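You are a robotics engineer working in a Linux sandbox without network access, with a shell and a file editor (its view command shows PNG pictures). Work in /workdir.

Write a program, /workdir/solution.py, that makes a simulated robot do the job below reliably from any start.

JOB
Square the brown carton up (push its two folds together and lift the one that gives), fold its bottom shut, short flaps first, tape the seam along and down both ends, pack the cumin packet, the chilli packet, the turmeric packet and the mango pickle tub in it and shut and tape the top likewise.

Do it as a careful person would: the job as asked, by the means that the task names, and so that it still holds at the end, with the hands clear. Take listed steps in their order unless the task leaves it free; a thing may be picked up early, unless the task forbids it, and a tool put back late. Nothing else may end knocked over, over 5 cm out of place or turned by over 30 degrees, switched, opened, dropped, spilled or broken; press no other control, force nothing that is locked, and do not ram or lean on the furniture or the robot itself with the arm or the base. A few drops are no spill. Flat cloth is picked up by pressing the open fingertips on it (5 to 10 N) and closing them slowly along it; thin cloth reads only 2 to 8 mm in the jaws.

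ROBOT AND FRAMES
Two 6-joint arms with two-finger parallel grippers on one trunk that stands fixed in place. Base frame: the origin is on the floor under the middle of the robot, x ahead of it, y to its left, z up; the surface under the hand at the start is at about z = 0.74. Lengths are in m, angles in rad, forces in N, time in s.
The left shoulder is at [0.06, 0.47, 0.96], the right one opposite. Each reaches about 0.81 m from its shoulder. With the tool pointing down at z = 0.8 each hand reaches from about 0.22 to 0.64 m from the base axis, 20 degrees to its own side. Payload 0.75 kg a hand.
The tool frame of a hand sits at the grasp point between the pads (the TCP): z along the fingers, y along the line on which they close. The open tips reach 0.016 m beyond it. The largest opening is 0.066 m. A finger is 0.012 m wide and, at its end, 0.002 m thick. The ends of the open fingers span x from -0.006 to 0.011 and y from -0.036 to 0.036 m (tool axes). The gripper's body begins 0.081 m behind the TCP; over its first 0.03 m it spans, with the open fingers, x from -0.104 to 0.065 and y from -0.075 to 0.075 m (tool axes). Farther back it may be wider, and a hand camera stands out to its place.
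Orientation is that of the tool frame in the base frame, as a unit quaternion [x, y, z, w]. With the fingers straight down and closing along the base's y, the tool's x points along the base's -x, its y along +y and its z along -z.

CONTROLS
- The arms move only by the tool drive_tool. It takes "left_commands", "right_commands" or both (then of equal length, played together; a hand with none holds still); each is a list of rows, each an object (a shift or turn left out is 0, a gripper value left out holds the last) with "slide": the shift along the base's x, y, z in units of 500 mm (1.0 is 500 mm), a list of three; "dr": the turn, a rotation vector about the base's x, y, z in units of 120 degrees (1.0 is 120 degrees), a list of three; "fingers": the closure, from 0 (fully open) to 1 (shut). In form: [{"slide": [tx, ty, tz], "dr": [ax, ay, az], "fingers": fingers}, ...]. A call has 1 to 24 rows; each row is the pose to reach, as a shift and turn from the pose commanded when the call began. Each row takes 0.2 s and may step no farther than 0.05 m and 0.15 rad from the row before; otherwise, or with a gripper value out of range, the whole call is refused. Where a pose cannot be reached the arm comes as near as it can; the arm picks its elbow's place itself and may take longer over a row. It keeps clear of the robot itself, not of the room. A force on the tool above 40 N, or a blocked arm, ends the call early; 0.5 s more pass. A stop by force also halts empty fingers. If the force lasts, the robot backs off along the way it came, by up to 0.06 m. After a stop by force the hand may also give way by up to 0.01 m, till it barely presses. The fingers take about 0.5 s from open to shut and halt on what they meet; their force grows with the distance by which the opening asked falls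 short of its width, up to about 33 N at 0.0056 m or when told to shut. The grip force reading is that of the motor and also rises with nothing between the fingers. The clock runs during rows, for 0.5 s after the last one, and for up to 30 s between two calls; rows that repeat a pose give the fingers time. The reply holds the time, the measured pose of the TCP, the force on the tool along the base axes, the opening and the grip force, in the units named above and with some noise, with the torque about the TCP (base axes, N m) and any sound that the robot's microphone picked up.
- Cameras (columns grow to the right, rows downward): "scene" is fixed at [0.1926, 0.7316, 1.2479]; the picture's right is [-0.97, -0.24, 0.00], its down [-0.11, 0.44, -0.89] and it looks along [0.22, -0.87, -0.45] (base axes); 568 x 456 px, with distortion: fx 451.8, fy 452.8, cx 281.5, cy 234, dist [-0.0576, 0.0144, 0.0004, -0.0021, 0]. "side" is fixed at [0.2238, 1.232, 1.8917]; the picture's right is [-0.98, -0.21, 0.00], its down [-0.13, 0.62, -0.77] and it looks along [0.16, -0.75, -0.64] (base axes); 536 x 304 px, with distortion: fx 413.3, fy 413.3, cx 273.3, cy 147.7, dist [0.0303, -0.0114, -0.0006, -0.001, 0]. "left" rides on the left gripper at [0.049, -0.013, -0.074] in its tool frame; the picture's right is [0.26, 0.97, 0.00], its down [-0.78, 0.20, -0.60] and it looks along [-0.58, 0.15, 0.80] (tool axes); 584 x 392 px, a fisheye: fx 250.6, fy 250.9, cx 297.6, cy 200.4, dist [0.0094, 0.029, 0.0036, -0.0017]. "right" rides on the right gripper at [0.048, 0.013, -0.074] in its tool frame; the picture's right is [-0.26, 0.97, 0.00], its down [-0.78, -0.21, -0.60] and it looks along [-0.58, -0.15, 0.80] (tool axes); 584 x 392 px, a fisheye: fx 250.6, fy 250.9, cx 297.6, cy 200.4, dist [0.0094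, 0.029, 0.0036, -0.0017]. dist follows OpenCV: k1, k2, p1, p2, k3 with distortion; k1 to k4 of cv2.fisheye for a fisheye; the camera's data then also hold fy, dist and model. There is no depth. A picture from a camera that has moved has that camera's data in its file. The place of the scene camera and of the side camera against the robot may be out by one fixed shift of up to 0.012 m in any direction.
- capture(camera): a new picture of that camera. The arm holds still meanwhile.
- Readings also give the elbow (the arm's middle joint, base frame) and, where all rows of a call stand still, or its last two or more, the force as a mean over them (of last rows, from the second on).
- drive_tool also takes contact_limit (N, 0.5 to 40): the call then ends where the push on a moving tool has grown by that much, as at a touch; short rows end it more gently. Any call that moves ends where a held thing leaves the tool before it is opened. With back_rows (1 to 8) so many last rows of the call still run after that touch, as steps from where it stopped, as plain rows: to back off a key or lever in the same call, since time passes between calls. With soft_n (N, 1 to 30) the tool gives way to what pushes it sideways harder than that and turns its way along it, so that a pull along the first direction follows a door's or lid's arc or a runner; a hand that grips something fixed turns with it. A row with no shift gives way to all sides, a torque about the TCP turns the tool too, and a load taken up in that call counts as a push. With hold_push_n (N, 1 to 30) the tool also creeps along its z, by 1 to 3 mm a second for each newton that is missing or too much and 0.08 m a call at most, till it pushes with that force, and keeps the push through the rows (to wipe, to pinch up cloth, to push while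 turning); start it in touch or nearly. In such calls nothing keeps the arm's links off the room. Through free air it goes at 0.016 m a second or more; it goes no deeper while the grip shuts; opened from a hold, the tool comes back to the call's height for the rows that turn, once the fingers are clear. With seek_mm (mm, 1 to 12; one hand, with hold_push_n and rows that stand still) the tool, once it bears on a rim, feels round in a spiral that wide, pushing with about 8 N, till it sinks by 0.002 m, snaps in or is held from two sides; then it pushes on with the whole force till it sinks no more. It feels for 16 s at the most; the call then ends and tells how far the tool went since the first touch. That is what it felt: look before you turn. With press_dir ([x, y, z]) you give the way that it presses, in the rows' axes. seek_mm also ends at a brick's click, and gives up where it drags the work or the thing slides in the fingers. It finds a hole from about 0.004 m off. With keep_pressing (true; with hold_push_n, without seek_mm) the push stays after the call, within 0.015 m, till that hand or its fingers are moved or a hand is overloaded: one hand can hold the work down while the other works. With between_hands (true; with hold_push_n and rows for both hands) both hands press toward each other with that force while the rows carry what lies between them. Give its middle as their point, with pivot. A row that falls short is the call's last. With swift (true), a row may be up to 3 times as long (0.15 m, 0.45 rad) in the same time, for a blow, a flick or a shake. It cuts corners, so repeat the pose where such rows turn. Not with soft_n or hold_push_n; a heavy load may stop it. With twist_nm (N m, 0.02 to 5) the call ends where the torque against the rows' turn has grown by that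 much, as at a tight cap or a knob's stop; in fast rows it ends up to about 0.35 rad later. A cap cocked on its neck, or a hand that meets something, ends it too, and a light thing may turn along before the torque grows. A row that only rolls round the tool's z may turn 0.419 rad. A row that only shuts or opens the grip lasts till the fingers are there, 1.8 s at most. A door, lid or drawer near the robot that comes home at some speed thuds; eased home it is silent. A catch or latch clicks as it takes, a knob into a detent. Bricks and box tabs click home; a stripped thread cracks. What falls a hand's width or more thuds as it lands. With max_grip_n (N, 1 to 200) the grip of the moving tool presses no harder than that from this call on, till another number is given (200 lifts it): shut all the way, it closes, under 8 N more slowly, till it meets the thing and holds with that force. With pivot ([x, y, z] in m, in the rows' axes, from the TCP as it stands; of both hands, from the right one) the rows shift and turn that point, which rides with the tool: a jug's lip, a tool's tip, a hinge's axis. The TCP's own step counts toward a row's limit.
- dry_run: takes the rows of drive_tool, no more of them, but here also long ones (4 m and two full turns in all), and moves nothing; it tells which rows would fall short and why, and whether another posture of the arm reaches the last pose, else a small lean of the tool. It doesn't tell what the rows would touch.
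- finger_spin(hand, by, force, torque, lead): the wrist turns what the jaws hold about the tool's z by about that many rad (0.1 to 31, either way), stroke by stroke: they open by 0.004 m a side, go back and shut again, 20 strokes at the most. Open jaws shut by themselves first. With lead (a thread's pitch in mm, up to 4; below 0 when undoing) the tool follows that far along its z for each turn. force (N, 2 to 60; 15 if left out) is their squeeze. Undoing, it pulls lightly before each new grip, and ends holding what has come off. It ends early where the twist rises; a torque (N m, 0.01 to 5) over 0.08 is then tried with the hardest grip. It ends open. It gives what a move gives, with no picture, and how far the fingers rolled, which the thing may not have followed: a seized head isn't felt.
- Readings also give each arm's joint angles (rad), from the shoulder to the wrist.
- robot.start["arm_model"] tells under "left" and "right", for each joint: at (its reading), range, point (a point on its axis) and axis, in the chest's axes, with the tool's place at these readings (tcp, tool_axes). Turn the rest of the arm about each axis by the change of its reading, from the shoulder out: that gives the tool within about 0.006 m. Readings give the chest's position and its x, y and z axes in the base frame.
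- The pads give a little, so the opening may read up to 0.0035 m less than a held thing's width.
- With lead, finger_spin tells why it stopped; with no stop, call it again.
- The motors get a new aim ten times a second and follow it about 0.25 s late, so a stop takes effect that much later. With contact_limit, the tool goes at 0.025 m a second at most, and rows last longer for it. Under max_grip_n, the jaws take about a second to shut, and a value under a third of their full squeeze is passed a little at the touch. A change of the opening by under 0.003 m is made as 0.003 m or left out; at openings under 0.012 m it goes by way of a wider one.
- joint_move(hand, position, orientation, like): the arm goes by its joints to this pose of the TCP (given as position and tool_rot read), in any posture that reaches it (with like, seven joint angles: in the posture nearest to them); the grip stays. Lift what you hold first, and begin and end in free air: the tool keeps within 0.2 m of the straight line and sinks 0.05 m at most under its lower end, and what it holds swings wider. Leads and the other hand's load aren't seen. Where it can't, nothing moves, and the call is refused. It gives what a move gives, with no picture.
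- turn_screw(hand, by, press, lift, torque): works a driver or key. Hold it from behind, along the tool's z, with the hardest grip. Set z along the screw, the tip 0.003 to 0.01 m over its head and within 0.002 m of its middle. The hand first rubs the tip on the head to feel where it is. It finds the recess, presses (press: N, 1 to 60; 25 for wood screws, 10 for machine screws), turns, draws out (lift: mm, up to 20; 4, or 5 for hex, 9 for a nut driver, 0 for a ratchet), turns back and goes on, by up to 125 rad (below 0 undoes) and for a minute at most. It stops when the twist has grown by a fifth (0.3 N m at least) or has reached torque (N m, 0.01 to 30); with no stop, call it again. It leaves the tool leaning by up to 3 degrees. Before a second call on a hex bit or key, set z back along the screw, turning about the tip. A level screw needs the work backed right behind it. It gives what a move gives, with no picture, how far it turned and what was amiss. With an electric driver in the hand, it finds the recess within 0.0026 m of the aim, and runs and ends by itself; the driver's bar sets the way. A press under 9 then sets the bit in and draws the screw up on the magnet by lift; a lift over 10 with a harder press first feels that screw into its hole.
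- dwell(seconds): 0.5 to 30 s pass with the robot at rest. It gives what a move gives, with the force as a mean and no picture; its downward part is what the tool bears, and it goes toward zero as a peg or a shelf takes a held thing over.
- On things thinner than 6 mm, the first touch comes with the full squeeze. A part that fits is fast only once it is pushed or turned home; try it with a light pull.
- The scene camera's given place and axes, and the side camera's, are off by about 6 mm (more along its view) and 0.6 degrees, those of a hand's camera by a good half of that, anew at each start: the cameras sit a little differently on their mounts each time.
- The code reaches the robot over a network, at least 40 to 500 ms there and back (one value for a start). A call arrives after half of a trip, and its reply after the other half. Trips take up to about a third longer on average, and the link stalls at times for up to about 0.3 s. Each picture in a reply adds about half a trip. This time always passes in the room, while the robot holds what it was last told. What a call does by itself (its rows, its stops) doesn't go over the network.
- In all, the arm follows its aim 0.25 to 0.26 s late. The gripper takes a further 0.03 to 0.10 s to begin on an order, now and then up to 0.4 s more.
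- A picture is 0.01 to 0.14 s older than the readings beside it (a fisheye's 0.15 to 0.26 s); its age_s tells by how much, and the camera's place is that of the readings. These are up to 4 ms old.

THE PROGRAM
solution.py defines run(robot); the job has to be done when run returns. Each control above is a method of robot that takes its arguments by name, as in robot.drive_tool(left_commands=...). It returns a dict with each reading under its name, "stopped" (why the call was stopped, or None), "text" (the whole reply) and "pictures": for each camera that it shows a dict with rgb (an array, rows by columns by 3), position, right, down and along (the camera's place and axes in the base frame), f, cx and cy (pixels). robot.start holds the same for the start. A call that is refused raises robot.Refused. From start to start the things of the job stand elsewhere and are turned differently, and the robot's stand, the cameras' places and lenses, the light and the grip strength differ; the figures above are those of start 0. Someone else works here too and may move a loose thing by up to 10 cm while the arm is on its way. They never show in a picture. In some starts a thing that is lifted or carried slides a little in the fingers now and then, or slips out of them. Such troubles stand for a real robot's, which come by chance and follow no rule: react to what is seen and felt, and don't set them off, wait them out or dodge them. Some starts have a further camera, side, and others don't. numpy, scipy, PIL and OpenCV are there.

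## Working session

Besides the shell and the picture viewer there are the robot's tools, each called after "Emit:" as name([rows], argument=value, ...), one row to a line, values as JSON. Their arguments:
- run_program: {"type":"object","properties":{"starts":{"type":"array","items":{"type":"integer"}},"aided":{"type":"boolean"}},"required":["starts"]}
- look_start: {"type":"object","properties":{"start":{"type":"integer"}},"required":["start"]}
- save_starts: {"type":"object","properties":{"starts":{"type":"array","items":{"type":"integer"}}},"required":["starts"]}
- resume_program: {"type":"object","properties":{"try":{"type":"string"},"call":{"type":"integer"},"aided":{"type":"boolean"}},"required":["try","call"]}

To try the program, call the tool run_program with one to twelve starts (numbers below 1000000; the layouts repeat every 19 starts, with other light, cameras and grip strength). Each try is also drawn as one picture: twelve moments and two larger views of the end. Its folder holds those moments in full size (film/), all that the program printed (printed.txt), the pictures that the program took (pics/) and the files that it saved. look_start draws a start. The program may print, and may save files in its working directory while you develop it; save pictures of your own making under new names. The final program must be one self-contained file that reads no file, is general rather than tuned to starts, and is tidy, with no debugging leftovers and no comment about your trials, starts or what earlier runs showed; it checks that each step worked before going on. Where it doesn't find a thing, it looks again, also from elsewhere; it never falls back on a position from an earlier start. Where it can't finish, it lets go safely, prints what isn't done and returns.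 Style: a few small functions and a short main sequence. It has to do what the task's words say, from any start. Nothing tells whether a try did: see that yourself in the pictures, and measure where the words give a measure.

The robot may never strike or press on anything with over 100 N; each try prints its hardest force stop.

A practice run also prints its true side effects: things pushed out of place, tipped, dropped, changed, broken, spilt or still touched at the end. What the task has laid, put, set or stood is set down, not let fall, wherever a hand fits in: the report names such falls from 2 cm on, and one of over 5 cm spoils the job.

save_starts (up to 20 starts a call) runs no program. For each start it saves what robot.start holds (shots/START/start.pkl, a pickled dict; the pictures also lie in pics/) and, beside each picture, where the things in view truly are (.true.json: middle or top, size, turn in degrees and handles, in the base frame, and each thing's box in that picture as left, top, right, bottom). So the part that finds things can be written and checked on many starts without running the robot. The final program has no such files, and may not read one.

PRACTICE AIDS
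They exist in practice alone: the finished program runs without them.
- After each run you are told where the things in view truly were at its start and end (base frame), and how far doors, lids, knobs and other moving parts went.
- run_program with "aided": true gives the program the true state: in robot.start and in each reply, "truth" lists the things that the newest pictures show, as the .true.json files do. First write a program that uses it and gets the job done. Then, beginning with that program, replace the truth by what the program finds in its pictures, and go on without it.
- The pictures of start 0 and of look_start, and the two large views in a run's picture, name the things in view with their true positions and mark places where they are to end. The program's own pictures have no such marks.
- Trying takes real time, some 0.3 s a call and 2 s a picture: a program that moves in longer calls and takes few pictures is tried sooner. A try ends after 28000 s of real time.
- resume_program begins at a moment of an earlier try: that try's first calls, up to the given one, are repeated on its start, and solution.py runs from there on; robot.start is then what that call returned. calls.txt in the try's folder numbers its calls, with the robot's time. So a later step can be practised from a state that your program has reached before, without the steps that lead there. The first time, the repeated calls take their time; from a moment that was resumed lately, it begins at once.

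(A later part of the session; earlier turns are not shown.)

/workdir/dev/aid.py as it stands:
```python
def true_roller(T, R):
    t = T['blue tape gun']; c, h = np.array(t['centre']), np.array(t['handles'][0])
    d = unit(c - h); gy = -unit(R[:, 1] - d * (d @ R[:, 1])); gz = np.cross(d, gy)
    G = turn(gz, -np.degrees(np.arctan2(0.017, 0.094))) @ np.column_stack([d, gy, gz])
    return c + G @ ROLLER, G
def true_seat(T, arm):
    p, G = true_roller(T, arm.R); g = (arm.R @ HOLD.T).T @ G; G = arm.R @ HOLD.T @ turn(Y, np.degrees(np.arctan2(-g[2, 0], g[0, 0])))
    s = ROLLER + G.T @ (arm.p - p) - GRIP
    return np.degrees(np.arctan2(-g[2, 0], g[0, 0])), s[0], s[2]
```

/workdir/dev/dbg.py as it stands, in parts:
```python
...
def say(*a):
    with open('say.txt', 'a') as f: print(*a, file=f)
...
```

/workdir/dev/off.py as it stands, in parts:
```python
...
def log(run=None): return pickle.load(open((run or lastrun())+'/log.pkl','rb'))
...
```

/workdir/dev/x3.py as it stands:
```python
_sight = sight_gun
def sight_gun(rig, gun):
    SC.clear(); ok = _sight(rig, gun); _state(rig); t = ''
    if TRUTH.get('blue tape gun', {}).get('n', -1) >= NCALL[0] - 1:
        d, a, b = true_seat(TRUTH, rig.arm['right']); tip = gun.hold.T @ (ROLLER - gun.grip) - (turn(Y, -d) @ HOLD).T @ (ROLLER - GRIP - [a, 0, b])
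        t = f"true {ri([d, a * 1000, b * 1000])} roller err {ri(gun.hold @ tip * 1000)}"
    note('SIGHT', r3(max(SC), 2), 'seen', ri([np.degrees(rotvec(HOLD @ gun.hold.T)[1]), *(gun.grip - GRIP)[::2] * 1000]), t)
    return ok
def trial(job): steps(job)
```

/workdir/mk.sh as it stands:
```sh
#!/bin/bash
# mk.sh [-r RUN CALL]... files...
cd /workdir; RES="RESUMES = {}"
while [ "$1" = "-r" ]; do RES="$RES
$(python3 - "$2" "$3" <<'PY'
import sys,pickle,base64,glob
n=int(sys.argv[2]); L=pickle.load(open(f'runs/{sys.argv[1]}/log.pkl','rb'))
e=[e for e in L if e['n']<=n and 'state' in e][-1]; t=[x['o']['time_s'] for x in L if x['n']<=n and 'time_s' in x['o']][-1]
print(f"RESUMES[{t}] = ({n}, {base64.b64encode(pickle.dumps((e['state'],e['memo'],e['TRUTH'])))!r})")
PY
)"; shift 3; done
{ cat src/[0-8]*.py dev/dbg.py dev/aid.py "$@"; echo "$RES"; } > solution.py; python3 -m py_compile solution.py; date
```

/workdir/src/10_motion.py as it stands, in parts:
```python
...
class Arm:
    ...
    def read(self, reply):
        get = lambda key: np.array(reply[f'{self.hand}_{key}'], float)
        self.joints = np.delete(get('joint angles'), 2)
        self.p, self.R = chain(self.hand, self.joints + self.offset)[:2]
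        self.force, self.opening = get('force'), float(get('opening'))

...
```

```bash
cd /workdir && ls -ld --time-style=full-iso runs/060_*/film.png runs/060_*/log.pkl | awk '{print $7,$9}'; for s in 13 8 2 0; do grep -h "=====" runs/060_start$s/note.txt | tr '\n' ' '; echo; done
```

```text
00:00:00.000000000 runs/060_start0/film.png
22:38:21.068812975 runs/060_start0/log.pkl
00:00:00.000000000 runs/060_start13/film.png
22:22:09.032856628 runs/060_start13/log.pkl
00:00:00.000000000 runs/060_start16/film.png
22:23:06.720854037 runs/060_start16/log.pkl
00:00:00.000000000 runs/060_start2/film.png
22:18:15.748867104 runs/060_start2/log.pkl
00:00:00.000000000 runs/060_start6/film.png
22:23:49.144852132 runs/060_start6/log.pkl
00:00:00.000000000 runs/060_start8/film.png
22:39:05.540810977 runs/060_start8/log.pkl
#0 ===== 0 square the carton up 0s #89 ===== 1 fold the bottom shut 159s #135 ===== 2 tape the bottom 276s 
#0 ===== 0 square the carton up 0s #91 ===== 1 fold the bottom shut 164s #137 ===== 2 tape the bottom 280s #184 ===== 3 turn the carton over 398s #202 ===== 4 pack the goods 438s #357 ===== 5 fold the top shut 717s #403 ===== 6 tape the top 833s 
#0 ===== 0 square the carton up 0s #87 ===== 1 fold the bottom shut 140s #133 ===== 2 tape the bottom 250s 
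#0 ===== 0 square the carton up 0s #88 ===== 1 fold the bottom shut 157s #134 ===== 2 tape the bottom 275s #179 ===== 3 turn the carton over 389s #197 ===== 4 pack the goods 430s #346 ===== 5 fold the top shut 701s #392 ===== 6 tape the top 818s 
```

```bash
cd /workdir && ./mk.sh dev/x3.py
```

```text
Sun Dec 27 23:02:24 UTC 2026
```

Emit:
run_program(starts=[13,105,106,107,109,110,112,115], aided=true)

```text
start 13: the program ran to its end; ended at 753 s after 374 calls; force stops 0; side effects: none; picture: runs/061_start13/film.png
truly, at the start (base frame, m): brown carton middle [0.385, 0.12, 0.742], turned -90.0 degrees; cumin packet middle [0.608, 0.201, 0.758], turned 178.0 degrees; brown carton inside top [0.34, 0.12, 0.818], turned -90.0 degrees; chilli packet middle [0.585, 0.087, 0.758], turned -89.0 degrees; turmeric packet middle [0.554, -0.008, 0.758], turned -170.0 degrees; mango pickle tub middle [0.586, -0.104, 0.774], turned -104.0 degrees; mister bottle middle [0.34, -0.738, 0.81], turned -90.0 degrees; mister pump middle [0.359, -0.885, 0.817], turned -90.0 degrees; mister board middle [0.325, -0.8, 0.786], turned -90.0 degrees; duster middle [0.483, -0.484, 0.76], its own corners [[0.441, -0.521, 0.744], [0.397, -0.464, 0.756], [0.572, -0.461, 0.744], [0.546, -0.52, 0.745]], 24% lying open; orange tray middle [0.535, -0.8, 0.757], turned -90.0 degrees; brown carton left bottom flap middle [0.3, 0.15, 0.748], turned to 0.0 degrees (shut 90.0, open 0.0); brown carton left wall middle [0.385, 0.15, 0.748], turned to 2.0 degrees (shut 90.0, open 0.0); brown carton front bottom flap middle [0.296, 0.12, 0.742], turned to 0.0 degrees (shut 90.0, open 0.0); salt pot middle [0.355, -0.975, 0.767], turned 90.0 degrees; coriander pot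 middle [0.435, -0.975, 0.767], turned 90.0 degrees
truly, at the end (base frame, m): brown carton middle [0.392, 0.019, 0.792], turned -88.0 degrees; cumin packet middle [0.343, 0.075, 0.765], turned -98.0 degrees; brown carton inside top [0.315, 0.016, 0.748], turned -88.0 degrees; chilli packet middle [0.348, -0.056, 0.765], turned -86.0 degrees; turmeric packet middle [0.554, -0.008, 0.758], turned -170.0 degrees; mango pickle tub middle [0.586, -0.104, 0.774], turned -104.0 degrees; brown carton right top flap middle [0.318, -0.092, 0.877], turned to 0.0 degrees (shut 90.0, open 0.0); brown carton back top flap middle [0.239, 0.011, 0.881], turned to 0.6 degrees (shut 90.0, open 0.0); brown carton front top flap middle [0.392, 0.019, 0.881], turned to -0.7 degrees (shut 90.0, open 0.0); brown carton left top flap middle [0.312, 0.122, 0.877], turned to -0.0 degrees (shut 90.0, open 0.0); brown carton right wall middle [0.318, -0.092, 0.792], turned to 88.8 degrees (shut 90.0, open 0.0); brown carton back wall middle [0.238, 0.011, 0.793], turned to 91.2 degrees (shut 90.0, open 0.0); brown carton left wall middle [0.312, 0.122, 0.792], turned to 88.8 degrees (shut 90.0, open 0.0); brown carton right bottom flap middle [0.316, -0.054, 0.746], turned to 89.9 degrees (shut 90.0, open 0.0); brown carton back bottom flap middle [0.277, 0.012, 0.742], turned to 89.9 degrees (shut 90.0, open 0.0); brown carton front bottom flap middle [0.354, 0.018, 0.742], turned to 90.2 degrees (shut 90.0, open 0.0)
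truly, parts that move: brown carton left bottom flap turns from 90 (shut) to 0 (open) degrees: 0 at the start, 0 to 133.2 on the way, 89.9 at the end; brown carton left wall turns from 90 (shut) to 0 (open) degrees: 2 at the start, 2 to 135 on the way, 88.8 at the end; brown carton front bottom flap turns from 90 (shut) to 0 (open) degrees: 0 at the start, -0.6 to 90.3 on the way, 90.2 at the end; brown carton back bottom flap turns from 90 (shut) to 0 (open) degrees: 0 at the start, -0.7 to 90.3 on the way, 89.9 at the end; brown carton back wall turns from 90 (shut) to 0 (open) degrees: 178 at the start, 45 to 178 on the way, 91.2 at the end; brown carton back top flap turns from 90 (shut) to 0 (open) degrees: 0 at the start, 0 to 3.7 on the way, 0.6 at the end; brown carton left top flap turns from 90 (shut) to 0 (open) degrees: 0 at the start, 0 to 0 on the way, -0 at the end; brown carton front top flap turns from 90 (shut) to 0 (open) degrees: 0 at the start, -1.9 to 1.9 on the way, -0.7 at the end
pack the turmeric packet: the turmeric packet is not where it was
pack the turmeric packet: the turmeric packet is not where it was
pack the turmeric packet: the turmeric packet is not where it was
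Failed('could not pack the turmeric packet')

start 105: the program ran to its end; ended at 367 s after 189 calls; force stops 0; side effects: none; picture: runs/061_start105/film.png
truly, at the start (base frame, m): brown carton middle [0.331, 0.037, 0.742], turned -66.0 degrees; cumin packet middle [0.521, 0.132, 0.758], turned 41.0 degrees; brown carton inside top [0.29, 0.019, 0.818], turned -66.0 degrees; chilli packet middle [0.576, 0.023, 0.758], turned -92.0 degrees; turmeric packet middle [0.603, -0.073, 0.758], turned -81.0 degrees; mango pickle tub middle [0.62, -0.196, 0.774], turned -1.0 degrees; brown carton left wall middle [0.319, 0.064, 0.748], turned to 2.0 degrees (shut 90.0, open 0.0); brown carton left top flap middle [0.397, 0.099, 0.748], turned to 0.0 degrees (shut 90.0, open 0.0); brown carton back bottom flap middle [0.311, -0.136, 0.751], turned to 0.0 degrees (shut 90.0, open 0.0); brown carton front top flap middle [0.412, 0.073, 0.742], turned to 0.0 degrees (shut 90.0, open 0.0); brown carton left bottom flap middle [0.241, 0.03, 0.748], turned to 0.0 degrees (shut 90.0, open 0.0); brown carton back wall middle [0.392, -0.1, 0.751], turned to 178.0 degrees (shut 90.0, open 0.0); brown carton front bottom flap middle [0.25, 0.001, 0.742], turned to 0.0 degrees (shut 90.0, open 0.0); blue tape gun middle [0.414, -0.259, 0.769], turned -2.0 degrees; brown carton back top flap middle [0.473, -0.064, 0.751], turned to 0.0 degrees (shut 90.0, open 0.0)
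truly, at the end (base frame, m): brown carton middle [0.339, 0.084, 0.866], turned 161.0 degrees; cumin packet middle [0.521, 0.132, 0.758], turned 41.0 degrees; brown carton inside top [0.314, 0.011, 0.911], turned 161.0 degrees; chilli packet middle [0.576, 0.023, 0.758], turned -92.0 degrees; turmeric packet middle [0.603, -0.073, 0.758], turned -81.0 degrees; mango pickle tub middle [0.62, -0.196, 0.774], turned -1.0 degrees; brown carton back bottom flap middle [0.3, -0.025, 0.917], turned to 90.1 degrees (shut 90.0, open 0.0); brown carton right bottom flap middle [0.248, 0.033, 0.913], turned to 90.0 degrees (shut 90.0, open 0.0); brown carton back wall middle [0.288, -0.061, 0.866], turned to 90.5 degrees (shut 90.0, open 0.0); brown carton left bottom flap middle [0.378, -0.011, 0.913], turned to 90.0 degrees (shut 90.0, open 0.0); brown carton front bottom flap middle [0.326, 0.048, 0.917], turned to 90.3 degrees (shut 90.0, open 0.0); brown carton right wall middle [0.212, 0.046, 0.866], turned to 89.5 degrees (shut 90.0, open 0.0); brown carton left wall middle [0.415, -0.023, 0.866], turned to 89.5 degrees (shut 90.0, open 0.0); brown carton back top flap middle [0.288, -0.061, 0.778], turned to 0.9 degrees (shut 90.0, open 0.0); blue tape gun middle [0.365, -0.332, 0.768], turned 169.0 degrees; brown carton right top flap middle [0.212, 0.046, 0.782], turned to 0.0 degrees (shut 90.0, open 0.0)
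truly, parts that move: brown carton left wall turns from 90 (shut) to 0 (open) degrees: 2 at the start, 2 to 135 on the way, 89.5 at the end; brown carton left top flap turns from 90 (shut) to 0 (open) degrees: 0 at the start, 0 to 0 on the way, 0 at the end; brown carton back bottom flap turns from 90 (shut) to 0 (open) degrees: 0 at the start, -0.2 to 90.3 on the way, 90.1 at the end; brown carton front top flap turns from 90 (shut) to 0 (open) degrees: 0 at the start, -0.5 to 1.9 on the way, 1.7 at the end; brown carton left bottom flap turns from 90 (shut) to 0 (open) degrees: 0 at the start, 0 to 132.8 on the way, 90 at the end; brown carton back wall turns from 90 (shut) to 0 (open) degrees: 178 at the start, 45 to 178 on the way, 90.5 at the end; brown carton front bottom flap turns from 90 (shut) to 0 (open) degrees: 0 at the start, -1.7 to 90.3 on the way, 90.3 at the end; brown carton back top flap turns from 90 (shut) to 0 (open) degrees: 0 at the start, -0.5 to 2 on the way, 0.9 at the end
tape the seam: stopped in row 5 (right hand): the held thing left the tool; the commanded pose is now the measured one
Failed('the tape gun was not found')

start 106: the program ran to its end; ended at 1057 s after 526 calls; force stops 0; side effects: none; picture: runs/061_start106/film.png
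truly, at the start (base frame, m): brown carton middle [0.385, 0.07, 0.742], turned -90.0 degrees; cumin packet middle [0.626, 0.131, 0.758], turned -165.0 degrees; brown carton inside top [0.34, 0.07, 0.818], turned -90.0 degrees; chilli packet middle [0.585, 0.037, 0.758], turned -89.0 degrees; turmeric packet middle [0.564, -0.051, 0.758], turned 167.0 degrees; mango pickle tub middle [0.626, -0.159, 0.774], turned 100.0 degrees; brown carton back wall middle [0.385, -0.08, 0.751], turned to 178.0 degrees (shut 90.0, open 0.0); blue tape gun middle [0.419, -0.267, 0.769], turned 0.0 degrees; brown carton back bottom flap middle [0.296, -0.08, 0.751], turned to 0.0 degrees (shut 90.0, open 0.0); brown carton back top flap middle [0.474, -0.08, 0.751], turned to 0.0 degrees (shut 90.0, open 0.0); brown carton left bottom flap middle [0.3, 0.1, 0.748], turned to 0.0 degrees (shut 90.0, open 0.0); brown carton left wall middle [0.385, 0.1, 0.748], turned to 2.0 degrees (shut 90.0, open 0.0); brown carton front bottom flap middle [0.296, 0.07, 0.742], turned to 0.0 degrees (shut 90.0, open 0.0); brown carton front top flap middle [0.474, 0.07, 0.742], turned to 0.0 degrees (shut 90.0, open 0.0); brown carton left top flap middle [0.47, 0.1, 0.748], turned to 0.0 degrees (shut 90.0, open 0.0); duster middle [0.483, -0.534, 0.76], its own corners [[0.441, -0.571, 0.744], [0.397, -0.514, 0.756], [0.572, -0.511, 0.744], [0.546, -0.57, 0.745]], 24% lying open
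truly, at the end (base frame, m): brown carton middle [0.348, -0.054, 0.792], turned 154.0 degrees; cumin packet middle [0.436, -0.042, 0.765], turned 147.0 degrees; brown carton inside top [0.381, 0.015, 0.748], turned 154.0 degrees; chilli packet middle [0.309, 0.014, 0.765], turned 154.0 degrees; turmeric packet middle [0.368, -0.015, 0.761], turned -26.0 degrees; mango pickle tub middle [0.397, 0.049, 0.803], turned 130.0 degrees; brown carton left top flap middle [0.441, -0.015, 0.84], turned to 89.6 degrees (shut 90.0, open 0.0); brown carton left wall middle [0.476, -0.031, 0.793], turned to 88.9 degrees (shut 90.0, open 0.0); brown carton front top flap middle [0.364, -0.02, 0.845], turned to 87.7 degrees (shut 90.0, open 0.0); brown carton left bottom flap middle [0.442, -0.015, 0.746], turned to 89.7 degrees (shut 90.0, open 0.0); brown carton back top flap middle [0.396, 0.051, 0.845], turned to 86.7 degrees (shut 90.0, open 0.0); blue tape gun middle [0.416, -0.268, 0.769], turned 0.0 degrees; brown carton front bottom flap middle [0.364, -0.02, 0.742], turned to 89.9 degrees (shut 90.0, open 0.0); brown carton back wall middle [0.413, 0.085, 0.793], turned to 91.1 degrees (shut 90.0, open 0.0); brown carton back bottom flap middle [0.396, 0.051, 0.742], turned to 89.9 degrees (shut 90.0, open 0.0); brown carton right top flap middle [0.319, 0.046, 0.84], turned to 89.5 degrees (shut 90.0, open 0.0)
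truly, parts that move: brown carton back wall turns from 90 (shut) to 0 (open) degrees: 178 at the start, 45 to 178 on the way, 91.1 at the end; brown carton back bottom flap turns from 90 (shut) to 0 (open) degrees: 0 at the start, -0.6 to 90.3 on the way, 89.9 at the end; brown carton back top flap turns from 90 (shut) to 0 (open) degrees: 0 at the start, -1.7 to 87.4 on the way, 86.7 at the end; brown carton left bottom flap turns from 90 (shut) to 0 (open) degrees: 0 at the start, 0 to 129.9 on the way, 89.7 at the end; brown carton left wall turns from 90 (shut) to 0 (open) degrees: 2 at the start, 2 to 135 on the way, 88.9 at the end; brown carton front bottom flap turns from 90 (shut) to 0 (open) degrees: 0 at the start, -0.5 to 90.3 on the way, 89.9 at the end; brown carton front top flap turns from 90 (shut) to 0 (open) degrees: 0 at the start, -1.3 to 90.3 on the way, 87.7 at the end; brown carton left top flap turns from 90 (shut) to 0 (open) degrees: 0 at the start, 0 to 132.1 on the way, 89.6 at the end
tape the seam: the tape did not take
Failed('could not tape the seam')

start 107: the program ran to its end; ended at 1246 s after 595 calls; force stops 0; side effects: none; picture: runs/061_start107/film.png
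truly, at the start (base frame, m): brown carton middle [0.405, 0.071, 0.742], turned -85.0 degrees; cumin packet middle [0.631, 0.126, 0.758], turned 126.0 degrees; brown carton inside top [0.36, 0.067, 0.818], turned -85.0 degrees; chilli packet middle [0.585, 0.037, 0.758], turned -89.0 degrees; turmeric packet middle [0.624, -0.052, 0.758], turned -122.0 degrees; mango pickle tub middle [0.59, -0.147, 0.774], turned -133.0 degrees; brown carton back bottom flap middle [0.328, -0.086, 0.751], turned to 0.0 degrees (shut 90.0, open 0.0); brown carton back wall middle [0.417, -0.079, 0.751], turned to 178.0 degrees (shut 90.0, open 0.0); blue tape gun middle [0.423, -0.269, 0.769], turned -2.0 degrees; brown carton back top flap middle [0.506, -0.072, 0.751], turned to 0.0 degrees (shut 90.0, open 0.0); brown carton front bottom flap middle [0.316, 0.063, 0.742], turned to 0.0 degrees (shut 90.0, open 0.0); brown carton left bottom flap middle [0.318, 0.094, 0.748], turned to 0.0 degrees (shut 90.0, open 0.0); brown carton left wall middle [0.402, 0.101, 0.748], turned to 2.0 degrees (shut 90.0, open 0.0); brown carton front top flap middle [0.493, 0.078, 0.742], turned to 0.0 degrees (shut 90.0, open 0.0); brown carton left top flap middle [0.487, 0.108, 0.748], turned to 0.0 degrees (shut 90.0, open 0.0)
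truly, at the end (base frame, m): brown carton middle [0.361, -0.061, 0.792], turned 157.0 degrees; cumin packet middle [0.435, -0.042, 0.765], turned -26.0 degrees; brown carton inside top [0.391, 0.01, 0.748], turned 157.0 degrees; chilli packet middle [0.312, 0.009, 0.765], turned 160.0 degrees; turmeric packet middle [0.375, -0.017, 0.761], turned 160.0 degrees; mango pickle tub middle [0.405, 0.046, 0.777], turned -98.0 degrees; brown carton left top flap middle [0.453, -0.017, 0.839], turned to 90.0 degrees (shut 90.0, open 0.0); brown carton left wall middle [0.488, -0.031, 0.792], turned to 88.6 degrees (shut 90.0, open 0.0); brown carton front top flap middle [0.376, -0.026, 0.843], turned to 90.2 degrees (shut 90.0, open 0.0); brown carton left bottom flap middle [0.453, -0.017, 0.745], turned to 89.7 degrees (shut 90.0, open 0.0); brown carton back top flap middle [0.403, 0.047, 0.843], turned to 90.3 degrees (shut 90.0, open 0.0); brown carton front bottom flap middle [0.376, -0.026, 0.742], turned to 90.0 degrees (shut 90.0, open 0.0); blue tape gun middle [0.415, -0.272, 0.769], turned -3.0 degrees; brown carton back wall middle [0.418, 0.082, 0.792], turned to 91.4 degrees (shut 90.0, open 0.0); brown carton back bottom flap middle [0.403, 0.047, 0.742], turned to 90.0 degrees (shut 90.0, open 0.0); brown carton right top flap middle [0.327, 0.038, 0.839], turned to 90.0 degrees (shut 90.0, open 0.0)
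truly, parts that move: brown carton back bottom flap turns from 90 (shut) to 0 (open) degrees: 0 at the start, -0.9 to 90.3 on the way, 90 at the end; brown carton back wall turns from 90 (shut) to 0 (open) degrees: 178 at the start, 45 to 178 on the way, 91.4 at the end; brown carton back top flap turns from 90 (shut) to 0 (open) degrees: 0 at the start, -3.6 to 90.3 on the way, 90.3 at the end; brown carton front bottom flap turns from 90 (shut) to 0 (open) degrees: 0 at the start, -0.5 to 90.3 on the way, 90 at the end; brown carton left bottom flap turns from 90 (shut) to 0 (open) degrees: 0 at the start, 0 to 130.6 on the way, 89.7 at the end; brown carton left wall turns from 90 (shut) to 0 (open) degrees: 2 at the start, 2 to 135 on the way, 88.6 at the end; brown carton front top flap turns from 90 (shut) to 0 (open) degrees: 0 at the start, -1.3 to 90.3 on the way, 90.2 at the end; brown carton left top flap turns from 90 (shut) to 0 (open) degrees: 0 at the start, 0 to 130.9 on the way, 90 at the end
pack the turmeric packet: the turmeric packet is not where it was
tape the seam: the roller did not get over the near edge
tape the seam: the roller did not get over the near edge
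Failed('could not tape the seam')

start 109: the program ran to its end; ended at 1230 s after 578 calls; force stops 0; side effects: none; picture: runs/061_start109/film.png
truly, at the start (base frame, m): brown carton middle [0.403, 0.074, 0.742], turned -113.0 degrees; cumin packet middle [0.624, 0.15, 0.758], turned 123.0 degrees; brown carton inside top [0.362, 0.091, 0.818], turned -113.0 degrees; chilli packet middle [0.619, 0.048, 0.758], turned -79.0 degrees; turmeric packet middle [0.607, -0.046, 0.758], turned -80.0 degrees; mango pickle tub middle [0.623, -0.123, 0.774], turned -177.0 degrees; brown carton back wall middle [0.344, -0.064, 0.751], turned to 178.0 degrees (shut 90.0, open 0.0); brown carton back top flap middle [0.426, -0.099, 0.751], turned to 0.0 degrees (shut 90.0, open 0.0); brown carton back bottom flap middle [0.263, -0.03, 0.751], turned to 0.0 degrees (shut 90.0, open 0.0); brown carton right bottom flap middle [0.254, -0.059, 0.744], turned to -0.0 degrees (shut 90.0, open 0.0); brown carton left bottom flap middle [0.336, 0.135, 0.748], turned to 0.0 degrees (shut 90.0, open 0.0); brown carton left wall middle [0.415, 0.101, 0.748], turned to 2.0 degrees (shut 90.0, open 0.0); blue tape gun middle [0.493, -0.26, 0.769], turned 0.0 degrees; brown carton front bottom flap middle [0.321, 0.108, 0.742], turned to 0.0 degrees (shut 90.0, open 0.0); brown carton front top flap middle [0.485, 0.039, 0.742], turned to 0.0 degrees (shut 90.0, open 0.0); brown carton left top flap middle [0.493, 0.068, 0.748], turned to 0.0 degrees (shut 90.0, open 0.0)
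truly, at the end (base frame, m): brown carton middle [0.363, -0.066, 0.792], turned 157.0 degrees; cumin packet middle [0.446, -0.051, 0.765], turned -23.0 degrees; brown carton inside top [0.393, 0.005, 0.748], turned 157.0 degrees; chilli packet middle [0.315, 0.003, 0.765], turned 157.0 degrees; turmeric packet middle [0.378, -0.024, 0.761], turned 157.0 degrees; mango pickle tub middle [0.41, 0.039, 0.803], turned -143.0 degrees; brown carton left top flap middle [0.454, -0.022, 0.84], turned to 89.6 degrees (shut 90.0, open 0.0); brown carton left wall middle [0.49, -0.036, 0.792], turned to 88.4 degrees (shut 90.0, open 0.0); brown carton front top flap middle [0.378, -0.031, 0.845], turned to 87.6 degrees (shut 90.0, open 0.0); brown carton left bottom flap middle [0.454, -0.022, 0.746], turned to 89.7 degrees (shut 90.0, open 0.0); blue tape gun middle [0.496, -0.26, 0.769], turned -1.0 degrees; brown carton back top flap middle [0.405, 0.042, 0.845], turned to 86.6 degrees (shut 90.0, open 0.0); brown carton front bottom flap middle [0.378, -0.031, 0.742], turned to 89.9 degrees (shut 90.0, open 0.0); brown carton back wall middle [0.42, 0.077, 0.793], turned to 91.6 degrees (shut 90.0, open 0.0); brown carton back bottom flap middle [0.405, 0.042, 0.742], turned to 89.9 degrees (shut 90.0, open 0.0); brown carton right top flap middle [0.329, 0.033, 0.84], turned to 89.6 degrees (shut 90.0, open 0.0)
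truly, parts that move: brown carton back wall turns from 90 (shut) to 0 (open) degrees: 178 at the start, 45 to 178 on the way, 91.6 at the end; brown carton back top flap turns from 90 (shut) to 0 (open) degrees: 0 at the start, -0.8 to 87.4 on the way, 86.6 at the end; brown carton back bottom flap turns from 90 (shut) to 0 (open) degrees: 0 at the start, -0.8 to 90.3 on the way, 89.9 at the end; brown carton right bottom flap turns from 90 (shut) to 0 (open) degrees: -0 at the start, -0 to 133.1 on the way, 89.7 at the end; brown carton left bottom flap turns from 90 (shut) to 0 (open) degrees: 0 at the start, 0 to 132.1 on the way, 89.7 at the end; brown carton left wall turns from 90 (shut) to 0 (open) degrees: 2 at the start, 2 to 135 on the way, 88.4 at the end; brown carton front bottom flap turns from 90 (shut) to 0 (open) degrees: 0 at the start, -1 to 90.3 on the way, 89.9 at the end; brown carton front top flap turns from 90 (shut) to 0 (open) degrees: 0 at the start, -1.2 to 90.3 on the way, 87.6 at the end
pack the turmeric packet: stopped in row 1 (right hand): the held thing left the tool; the commanded pose is now the measured one
Failed('could not tape the seam')

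start 110: the program ran to its end; ended at 1185 s after 556 calls; force stops 0; side effects: none; picture: runs/061_start110/film.png
truly, at the start (base frame, m): brown carton middle [0.385, 0.07, 0.742], turned -90.0 degrees; cumin packet middle [0.559, 0.14, 0.758], turned 179.0 degrees; brown carton inside top [0.34, 0.07, 0.818], turned -90.0 degrees; chilli packet middle [0.585, 0.037, 0.758], turned -89.0 degrees; turmeric packet middle [0.606, -0.046, 0.758], turned 90.0 degrees; mango pickle tub middle [0.642, -0.193, 0.774], turned 93.0 degrees; brown carton left wall middle [0.385, 0.1, 0.748], turned to 2.0 degrees (shut 90.0, open 0.0); brown carton back bottom flap middle [0.296, -0.08, 0.751], turned to 0.0 degrees (shut 90.0, open 0.0); brown carton back wall middle [0.385, -0.08, 0.751], turned to 178.0 degrees (shut 90.0, open 0.0); brown carton left bottom flap middle [0.3, 0.1, 0.748], turned to 0.0 degrees (shut 90.0, open 0.0); brown carton left top flap middle [0.47, 0.1, 0.748], turned to 0.0 degrees (shut 90.0, open 0.0); brown carton front bottom flap middle [0.296, 0.07, 0.742], turned to 0.0 degrees (shut 90.0, open 0.0); blue tape gun middle [0.419, -0.267, 0.769], turned 0.0 degrees; brown carton back top flap middle [0.474, -0.08, 0.751], turned to 0.0 degrees (shut 90.0, open 0.0); brown carton front top flap middle [0.474, 0.07, 0.742], turned to 0.0 degrees (shut 90.0, open 0.0)
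truly, at the end (base frame, m): brown carton middle [0.369, -0.058, 0.792], turned 160.0 degrees; cumin packet middle [0.45, -0.037, 0.765], turned 150.0 degrees; brown carton inside top [0.396, 0.014, 0.748], turned 160.0 degrees; chilli packet middle [0.321, 0.008, 0.765], turned 161.0 degrees; turmeric packet middle [0.382, -0.015, 0.761], turned -20.0 degrees; mango pickle tub middle [0.409, 0.05, 0.803], turned 135.0 degrees; brown carton left top flap middle [0.458, -0.01, 0.84], turned to 89.6 degrees (shut 90.0, open 0.0); brown carton left wall middle [0.494, -0.022, 0.793], turned to 88.5 degrees (shut 90.0, open 0.0); brown carton front top flap middle [0.382, -0.022, 0.844], turned to 88.4 degrees (shut 90.0, open 0.0); brown carton left bottom flap middle [0.458, -0.01, 0.746], turned to 89.7 degrees (shut 90.0, open 0.0); brown carton back top flap middle [0.406, 0.052, 0.845], turned to 86.9 degrees (shut 90.0, open 0.0); brown carton front bottom flap middle [0.382, -0.022, 0.742], turned to 89.9 degrees (shut 90.0, open 0.0); blue tape gun middle [0.421, -0.274, 0.769], turned 0.0 degrees; brown carton back wall middle [0.419, 0.087, 0.793], turned to 91.5 degrees (shut 90.0, open 0.0); brown carton back bottom flap middle [0.406, 0.052, 0.742], turned to 89.9 degrees (shut 90.0, open 0.0); brown carton right top flap middle [0.33, 0.039, 0.84], turned to 89.6 degrees (shut 90.0, open 0.0)
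truly, parts that move: brown carton left wall turns from 90 (shut) to 0 (open) degrees: 2 at the start, 2 to 135 on the way, 88.5 at the end; brown carton back bottom flap turns from 90 (shut) to 0 (open) degrees: 0 at the start, -1.1 to 90.3 on the way, 89.9 at the end; brown carton back wall turns from 90 (shut) to 0 (open) degrees: 178 at the start, 45 to 178 on the way, 91.5 at the end; brown carton left bottom flap turns from 90 (shut) to 0 (open) degrees: 0 at the start, 0 to 132.8 on the way, 89.7 at the end; brown carton left top flap turns from 90 (shut) to 0 (open) degrees: 0 at the start, 0 to 132.5 on the way, 89.6 at the end; brown carton front bottom flap turns from 90 (shut) to 0 (open) degrees: 0 at the start, -0.6 to 90.3 on the way, 89.9 at the end; brown carton back top flap turns from 90 (shut) to 0 (open) degrees: 0 at the start, -0.8 to 87.7 on the way, 86.9 at the end; brown carton front top flap turns from 90 (shut) to 0 (open) degrees: 0 at the start, -1.3 to 90.3 on the way, 88.4 at the end
tape the seam: the roller did not get over the near edge
Failed('could not tape the seam')

start 112: the program ran to its end; ended at 1162 s after 534 calls; force stops 0; side effects: none; picture: runs/061_start112/film.png
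truly, at the start (base frame, m): brown carton middle [0.385, 0.07, 0.742], turned -90.0 degrees; cumin packet middle [0.606, 0.12, 0.758], turned 168.0 degrees; brown carton inside top [0.34, 0.07, 0.818], turned -90.0 degrees; chilli packet middle [0.585, 0.037, 0.758], turned -89.0 degrees; turmeric packet middle [0.585, -0.047, 0.758], turned -93.0 degrees; mango pickle tub middle [0.641, -0.127, 0.774], turned -22.0 degrees; brown carton back bottom flap middle [0.296, -0.08, 0.751], turned to 0.0 degrees (shut 90.0, open 0.0); brown carton right bottom flap middle [0.3, -0.11, 0.744], turned to -0.0 degrees (shut 90.0, open 0.0); brown carton back wall middle [0.385, -0.08, 0.751], turned to 178.0 degrees (shut 90.0, open 0.0); brown carton left bottom flap middle [0.3, 0.1, 0.748], turned to 0.0 degrees (shut 90.0, open 0.0); brown carton right wall middle [0.385, -0.11, 0.744], turned to 2.0 degrees (shut 90.0, open 0.0); brown carton front bottom flap middle [0.296, 0.07, 0.742], turned to 0.0 degrees (shut 90.0, open 0.0); brown carton left wall middle [0.385, 0.1, 0.748], turned to 2.0 degrees (shut 90.0, open 0.0); blue tape gun middle [0.419, -0.267, 0.769], turned 0.0 degrees; brown carton back top flap middle [0.474, -0.08, 0.751], turned to 0.0 degrees (shut 90.0, open 0.0); brown carton right top flap middle [0.47, -0.11, 0.744], turned to -0.0 degrees (shut 90.0, open 0.0)
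truly, at the end (base frame, m): brown carton middle [0.379, -0.056, 0.792], turned 160.0 degrees; cumin packet middle [0.453, -0.031, 0.765], turned 158.0 degrees; brown carton inside top [0.406, 0.016, 0.748], turned 160.0 degrees; chilli packet middle [0.321, 0.013, 0.765], turned 159.0 degrees; turmeric packet middle [0.391, -0.013, 0.761], turned 160.0 degrees; mango pickle tub middle [0.419, 0.051, 0.803], turned 20.0 degrees; brown carton left top flap middle [0.467, -0.008, 0.839], turned to 89.6 degrees (shut 90.0, open 0.0); brown carton left wall middle [0.503, -0.02, 0.792], turned to 87.5 degrees (shut 90.0, open 0.0); brown carton front top flap middle [0.392, -0.02, 0.845], turned to 86.7 degrees (shut 90.0, open 0.0); brown carton left bottom flap middle [0.467, -0.008, 0.745], turned to 89.7 degrees (shut 90.0, open 0.0); brown carton back top flap middle [0.413, 0.055, 0.845], turned to 86.4 degrees (shut 90.0, open 0.0); brown carton front bottom flap middle [0.392, -0.02, 0.742], turned to 90.0 degrees (shut 90.0, open 0.0); blue tape gun middle [0.419, -0.272, 0.769], turned -3.0 degrees; brown carton back wall middle [0.426, 0.09, 0.792], turned to 92.5 degrees (shut 90.0, open 0.0); brown carton right top flap middle [0.339, 0.042, 0.839], turned to 89.6 degrees (shut 90.0, open 0.0); brown carton back bottom flap middle [0.413, 0.055, 0.742], turned to 90.0 degrees (shut 90.0, open 0.0)
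truly, parts that move: brown carton back bottom flap turns from 90 (shut) to 0 (open) degrees: 0 at the start, -0.7 to 90.3 on the way, 90 at the end; brown carton right bottom flap turns from 90 (shut) to 0 (open) degrees: -0 at the start, -0 to 132.5 on the way, 89.7 at the end; brown carton back wall turns from 90 (shut) to 0 (open) degrees: 178 at the start, 45 to 178 on the way, 92.5 at the end; brown carton left bottom flap turns from 90 (shut) to 0 (open) degrees: 0 at the start, 0 to 131.7 on the way, 89.7 at the end; brown carton right wall turns from 90 (shut) to 0 (open) degrees: 2 at the start, 2 to 135 on the way, 87.5 at the end; brown carton front bottom flap turns from 90 (shut) to 0 (open) degrees: 0 at the start, -0.4 to 90.3 on the way, 90 at the end; brown carton left wall turns from 90 (shut) to 0 (open) degrees: 2 at the start, 2 to 135 on the way, 87.5 at the end; brown carton back top flap turns from 90 (shut) to 0 (open) degrees: 0 at the start, -1.1 to 86.5 on the way, 86.4 at the end
Failed('could not tape the seam')

start 115: the program ran to its end; ended at 736 s after 350 calls; force stops 0; side effects: none; picture: runs/061_start115/film.png
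truly, at the start (base frame, m): brown carton middle [0.385, 0.07, 0.742], turned -90.0 degrees; cumin packet middle [0.585, 0.12, 0.758], turned -87.0 degrees; brown carton inside top [0.34, 0.07, 0.818], turned -90.0 degrees; chilli packet middle [0.585, 0.037, 0.758], turned -89.0 degrees; turmeric packet middle [0.585, -0.047, 0.758], turned -93.0 degrees; mango pickle tub middle [0.578, -0.144, 0.774], turned -76.0 degrees; brown carton back wall middle [0.385, -0.08, 0.751], turned to 178.0 degrees (shut 90.0, open 0.0); brown carton back top flap middle [0.474, -0.08, 0.751], turned to 0.0 degrees (shut 90.0, open 0.0); brown carton back bottom flap middle [0.296, -0.08, 0.751], turned to 0.0 degrees (shut 90.0, open 0.0); blue tape gun middle [0.419, -0.267, 0.769], turned 0.0 degrees; brown carton left bottom flap middle [0.3, 0.1, 0.748], turned to 0.0 degrees (shut 90.0, open 0.0); brown carton left wall middle [0.385, 0.1, 0.748], turned to 2.0 degrees (shut 90.0, open 0.0); brown carton front bottom flap middle [0.296, 0.07, 0.742], turned to 0.0 degrees (shut 90.0, open 0.0); brown carton front top flap middle [0.474, 0.07, 0.742], turned to 0.0 degrees (shut 90.0, open 0.0); brown carton left top flap middle [0.47, 0.1, 0.748], turned to 0.0 degrees (shut 90.0, open 0.0); carton leaflet middle [0.799, -0.045, 0.873], turned -90.0 degrees
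truly, at the end (base frame, m): brown carton middle [0.396, 0.01, 0.792], turned -89.0 degrees; cumin packet middle [0.346, 0.075, 0.765], turned -91.0 degrees; brown carton inside top [0.319, 0.01, 0.748], turned -89.0 degrees; chilli packet middle [0.352, -0.064, 0.765], turned -88.0 degrees; turmeric packet middle [0.345, 0.011, 0.762], turned -88.0 degrees; mango pickle tub middle [0.584, -0.143, 0.774], turned -77.0 degrees; brown carton left top flap middle [0.318, 0.113, 0.877], turned to -0.0 degrees (shut 90.0, open 0.0); brown carton front top flap middle [0.396, 0.01, 0.881], turned to 0.0 degrees (shut 90.0, open 0.0); brown carton right top flap middle [0.321, -0.101, 0.877], turned to 0.0 degrees (shut 90.0, open 0.0); carton leaflet middle [0.799, -0.045, 0.873], turned -90.0 degrees; brown carton left wall middle [0.318, 0.113, 0.792], turned to 87.4 degrees (shut 90.0, open 0.0); blue tape gun middle [0.417, -0.293, 0.77], turned 0.0 degrees; brown carton back top flap middle [0.242, 0.002, 0.881], turned to -0.4 degrees (shut 90.0, open 0.0); brown carton right wall middle [0.32, -0.101, 0.792], turned to 87.4 degrees (shut 90.0, open 0.0); brown carton left bottom flap middle [0.32, 0.075, 0.746], turned to 89.8 degrees (shut 90.0, open 0.0); brown carton back wall middle [0.243, 0.002, 0.793], turned to 92.6 degrees (shut 90.0, open 0.0)
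truly, parts that move: brown carton back wall turns from 90 (shut) to 0 (open) degrees: 178 at the start, 45 to 178 on the way, 92.6 at the end; brown carton back top flap turns from 90 (shut) to 0 (open) degrees: 0 at the start, -0.8 to 3.5 on the way, -0.4 at the end; brown carton back bottom flap turns from 90 (shut) to 0 (open) degrees: 0 at the start, -0.7 to 90.3 on the way, 89.9 at the end; brown carton left bottom flap turns from 90 (shut) to 0 (open) degrees: 0 at the start, 0 to 131 on the way, 89.8 at the end; brown carton left wall turns from 90 (shut) to 0 (open) degrees: 2 at the start, 2 to 135 on the way, 87.4 at the end; brown carton front bottom flap turns from 90 (shut) to 0 (open) degrees: 0 at the start, -0.6 to 90.3 on the way, 90.1 at the end; brown carton front top flap turns from 90 (shut) to 0 (open) degrees: 0 at the start, -0.9 to 3.3 on the way, 0 at the end; brown carton left top flap turns from 90 (shut) to 0 (open) degrees: 0 at the start, 0 to 0 on the way, -0 at the end
Failed('the right hand cannot reach [0.304 0.007 1.019]')
```

```bash
cd /workdir; python3 - <<'E'
exec(open('/workdir/dev/off.py').read())
for s in (106,109,110,112,107):
    run=f'/workdir/runs/061_start{s}'; names={int(l.split()[0][1:]): l.split()[2] for l in open(run + '/say.txt') if l[0] == '#'}
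    L=log(run); ns=[n for n,w in names.items() if w=='place'][-7:]
    print(s)
    for e in L:
        if e['n'] in ns or e['n']==ns[-1]+1:
            T=e['TRUTH']; t=T['mango pickle tub']; c=T['inside']; h='right' if 'right_commands' in e['kw'] else 'left'; a=e['state'][h]
            tip=a['p']+a['R']@[0.0025,0,0.016]; c=np.array(c['top'])*[1,1,0]
            print('  ',e['n'],h[0],'tip',np.int32((tip-c)*1000),'e',np.int32((a['p']-a['aim'][0])*1000),'o',int(a['opening']*1000),'tub',np.int32((t['centre']-c)*1000),t.get('tilt'),'turm',np.int32((T['turmeric packet']['centre']-c)*1000), 'F',np.int32(a['force']))
E
```

```text
106
   326 r tip [ 321 -156 1009] e [ 0 -3  3] o 48 tub [ 305 -167  995] 0 turm [ 30   0 762] F [-16  -9  -6]
   328 r tip [ -11    5 1001] e [-1  4 -1] o 48 tub [  5   3 997] 23 turm [ 30   0 762] F [ -5 -11  -5]
   329 r tip [-12   1 959] e [-2  0 -3] o 48 tub [  4  -2 954] 23 turm [ 30   0 762] F [10 18  1]
   330 r tip [-51   2 815] e [0 0 9] o 49 tub [-33  -1 807] 21 turm [ 30   1 762] F [-1  0  6]
   331 r tip [-55   2 808] e [ 0  1 13] o 48 tub [-36  -1 803] 31 turm [ 32   1 761] F [ 0  2 11]
   332 r tip [-55   1 800] e [0 0 6] o 63 tub [-36  -1 803] 31 turm [ 32   1 762] F [0 1 4]
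   333 r tip [-17  -3 986] e [ 2 -3  3] o 63 tub [-36  -1 803] 31 turm [ 32   1 762] F [ 1  0 -5]
   334 r tip [ -88 -129 1079] e [ 1 -3  7] o 66 tub [-36  -1 803] 31 turm [ 32   1 762] F [5 6 4]
109
   371 r tip [ 301 -139 1005] e [ 0 -1  0] o 49 tub [ 288 -149  992] 0 turm [ 31  -2 762] F [-1  0 -7]
   373 r tip [  -9   -7 1004] e [ 3 -6  1] o 49 tub [   9   -9 1002] 23 turm [ 31  -2 762] F [-4 -9 -4]
   374 r tip [-11   0 959] e [ 1  1 -2] o 49 tub [  6  -1 957] 23 turm [ 31  -2 762] F [12 23  1]
   375 r tip [-55   1 813] e [-2  2  7] o 49 tub [-35   0 807] 20 turm [ 31  -1 762] F [0 2 4]
   376 r tip [-59   0 807] e [-3  2 12] o 48 tub [-38   0 803] 27 turm [ 31   0 761] F [ 2  4 10]
   377 r tip [-58  -1 800] e [-2  1  5] o 62 tub [-38   0 804] 27 turm [ 31   0 762] F [0 0 2]
   378 r tip [-20   0 990] e [0 0 7] o 62 tub [-38   0 804] 27 turm [ 31   0 762] F [ 0 -1 -4]
   379 r tip [ -91 -126 1078] e [0 0 6] o 66 tub [-38   0 804] 27 turm [ 31   0 762] F [5 7 4]
110
   345 r tip [ 326 -202 1006] e [0 2 1] o 48 tub [ 317 -208  995] 1 turm [ 33  -3 762] F [-16  -9  -6]
   347 r tip [ -16   -2 1004] e [0 0 2] o 48 tub [   7   -5 1004] 23 turm [ 33  -3 762] F [-4 -7 -1]
   348 r tip [-17  -2 959] e [-1  0 -2] o 48 tub [  6  -3 958] 23 turm [ 33  -3 762] F [12 22  2]
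   349 r tip [-52  -3 815] e [0 0 9] o 48 tub [-30  -4 810] 13 turm [ 32  -3 761] F [-1  2  7]
   350 r tip [-61  -3 805] e [ 1  0 10] o 48 tub [-37  -3 803] 30 turm [ 31   0 761] F [0 2 9]
   351 r tip [-61  -6 797] e [ 1 -1  2] o 62 tub [-37  -3 803] 29 turm [ 31   0 761] F [0 0 2]
   352 r tip [-24  -5 985] e [2 0 2] o 62 tub [-37  -3 803] 29 turm [ 31   0 761] F [-4 -8 -5]
   353 r tip [ -93 -131 1078] e [ 3 -1  6] o 65 tub [-37  -3 803] 29 turm [ 31   0 761] F [4 8 4]
112
   335 r tip [ 326 -138 1007] e [0 0 1] o 48 tub [ 314 -138  995] 1 turm [ 24  -5 763] F [-8 -5 -8]
   337 r tip [ -19   -4 1006] e [-1  1  4] o 48 tub [   2    1 1002] 31 turm [ 24  -5 763] F [-11 -18 -10]
   338 r tip [-18  -5 957] e [ 0  0 -4] o 48 tub [  2   1 953] 30 turm [ 24  -5 763] F [12 21  1]
   339 r tip [-55  -5 819] e [-1  0 14] o 49 tub [-31  -2 811] 19 turm [ 23  -6 764] F [ 0  1 11]
   340 r tip [-61  -3 814] e [-2  2 19] o 49 tub [-36  -1 808] 30 turm [ 24  -6 763] F [-2 -1 15]
   341 r tip [-56  -7 800] e [2 0 5] o 63 tub [-35   0 808] 30 turm [ 24  -6 764] F [0 2 3]
   342 r tip [-21  -8 988] e [ 1 -1  6] o 63 tub [-36  -1 808] 30 turm [ 24  -6 764] F [-2 -2 -5]
   343 r tip [ -90 -134 1079] e [ 2 -1  7] o 65 tub [-36  -1 808] 30 turm [ 24  -6 764] F [4 8 5]
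107
   387 r tip [ 285 -150 1008] e [0 0 3] o 48 tub [ 272 -156  995] 1 turm [ 31  -4 762] F [-16 -10  -6]
   389 r tip [ -15   -4 1002] e [ 0 -1  0] o 48 tub [  5  -2 995] 15 turm [ 31  -4 762] F [ -8 -18  -6]
   390 r tip [-14  -3 958] e [ 0  0 -4] o 48 tub [  5  -2 951] 16 turm [ 31  -4 762] F [10 19  1]
   391 r tip [-53  -5 809] e [-1 -1  3] o 48 tub [-36  -4 797] 2 turm [ 31  -5 762] F [0 0 1]
   392 r tip [-53  -6 798] e [ 0 -1  4] o 48 tub [-36  -4 786] 2 turm [ 31  -5 762] F [0 1 3]
   393 r tip [-54  -7 796] e [-2 -2  2] o 63 tub [-38  -3 778] 0 turm [ 31  -5 762] F [ -6 -10   3]
   394 r tip [-16  -3 985] e [0 0 3] o 63 tub [-38  -3 778] 0 turm [ 31  -5 762] F [ 1  1 -4]
   395 r tip [ -86 -128 1079] e [0 0 6] o 65 tub [-38  -3 778] 0 turm [ 31  -5 762] F [4 6 3]
```

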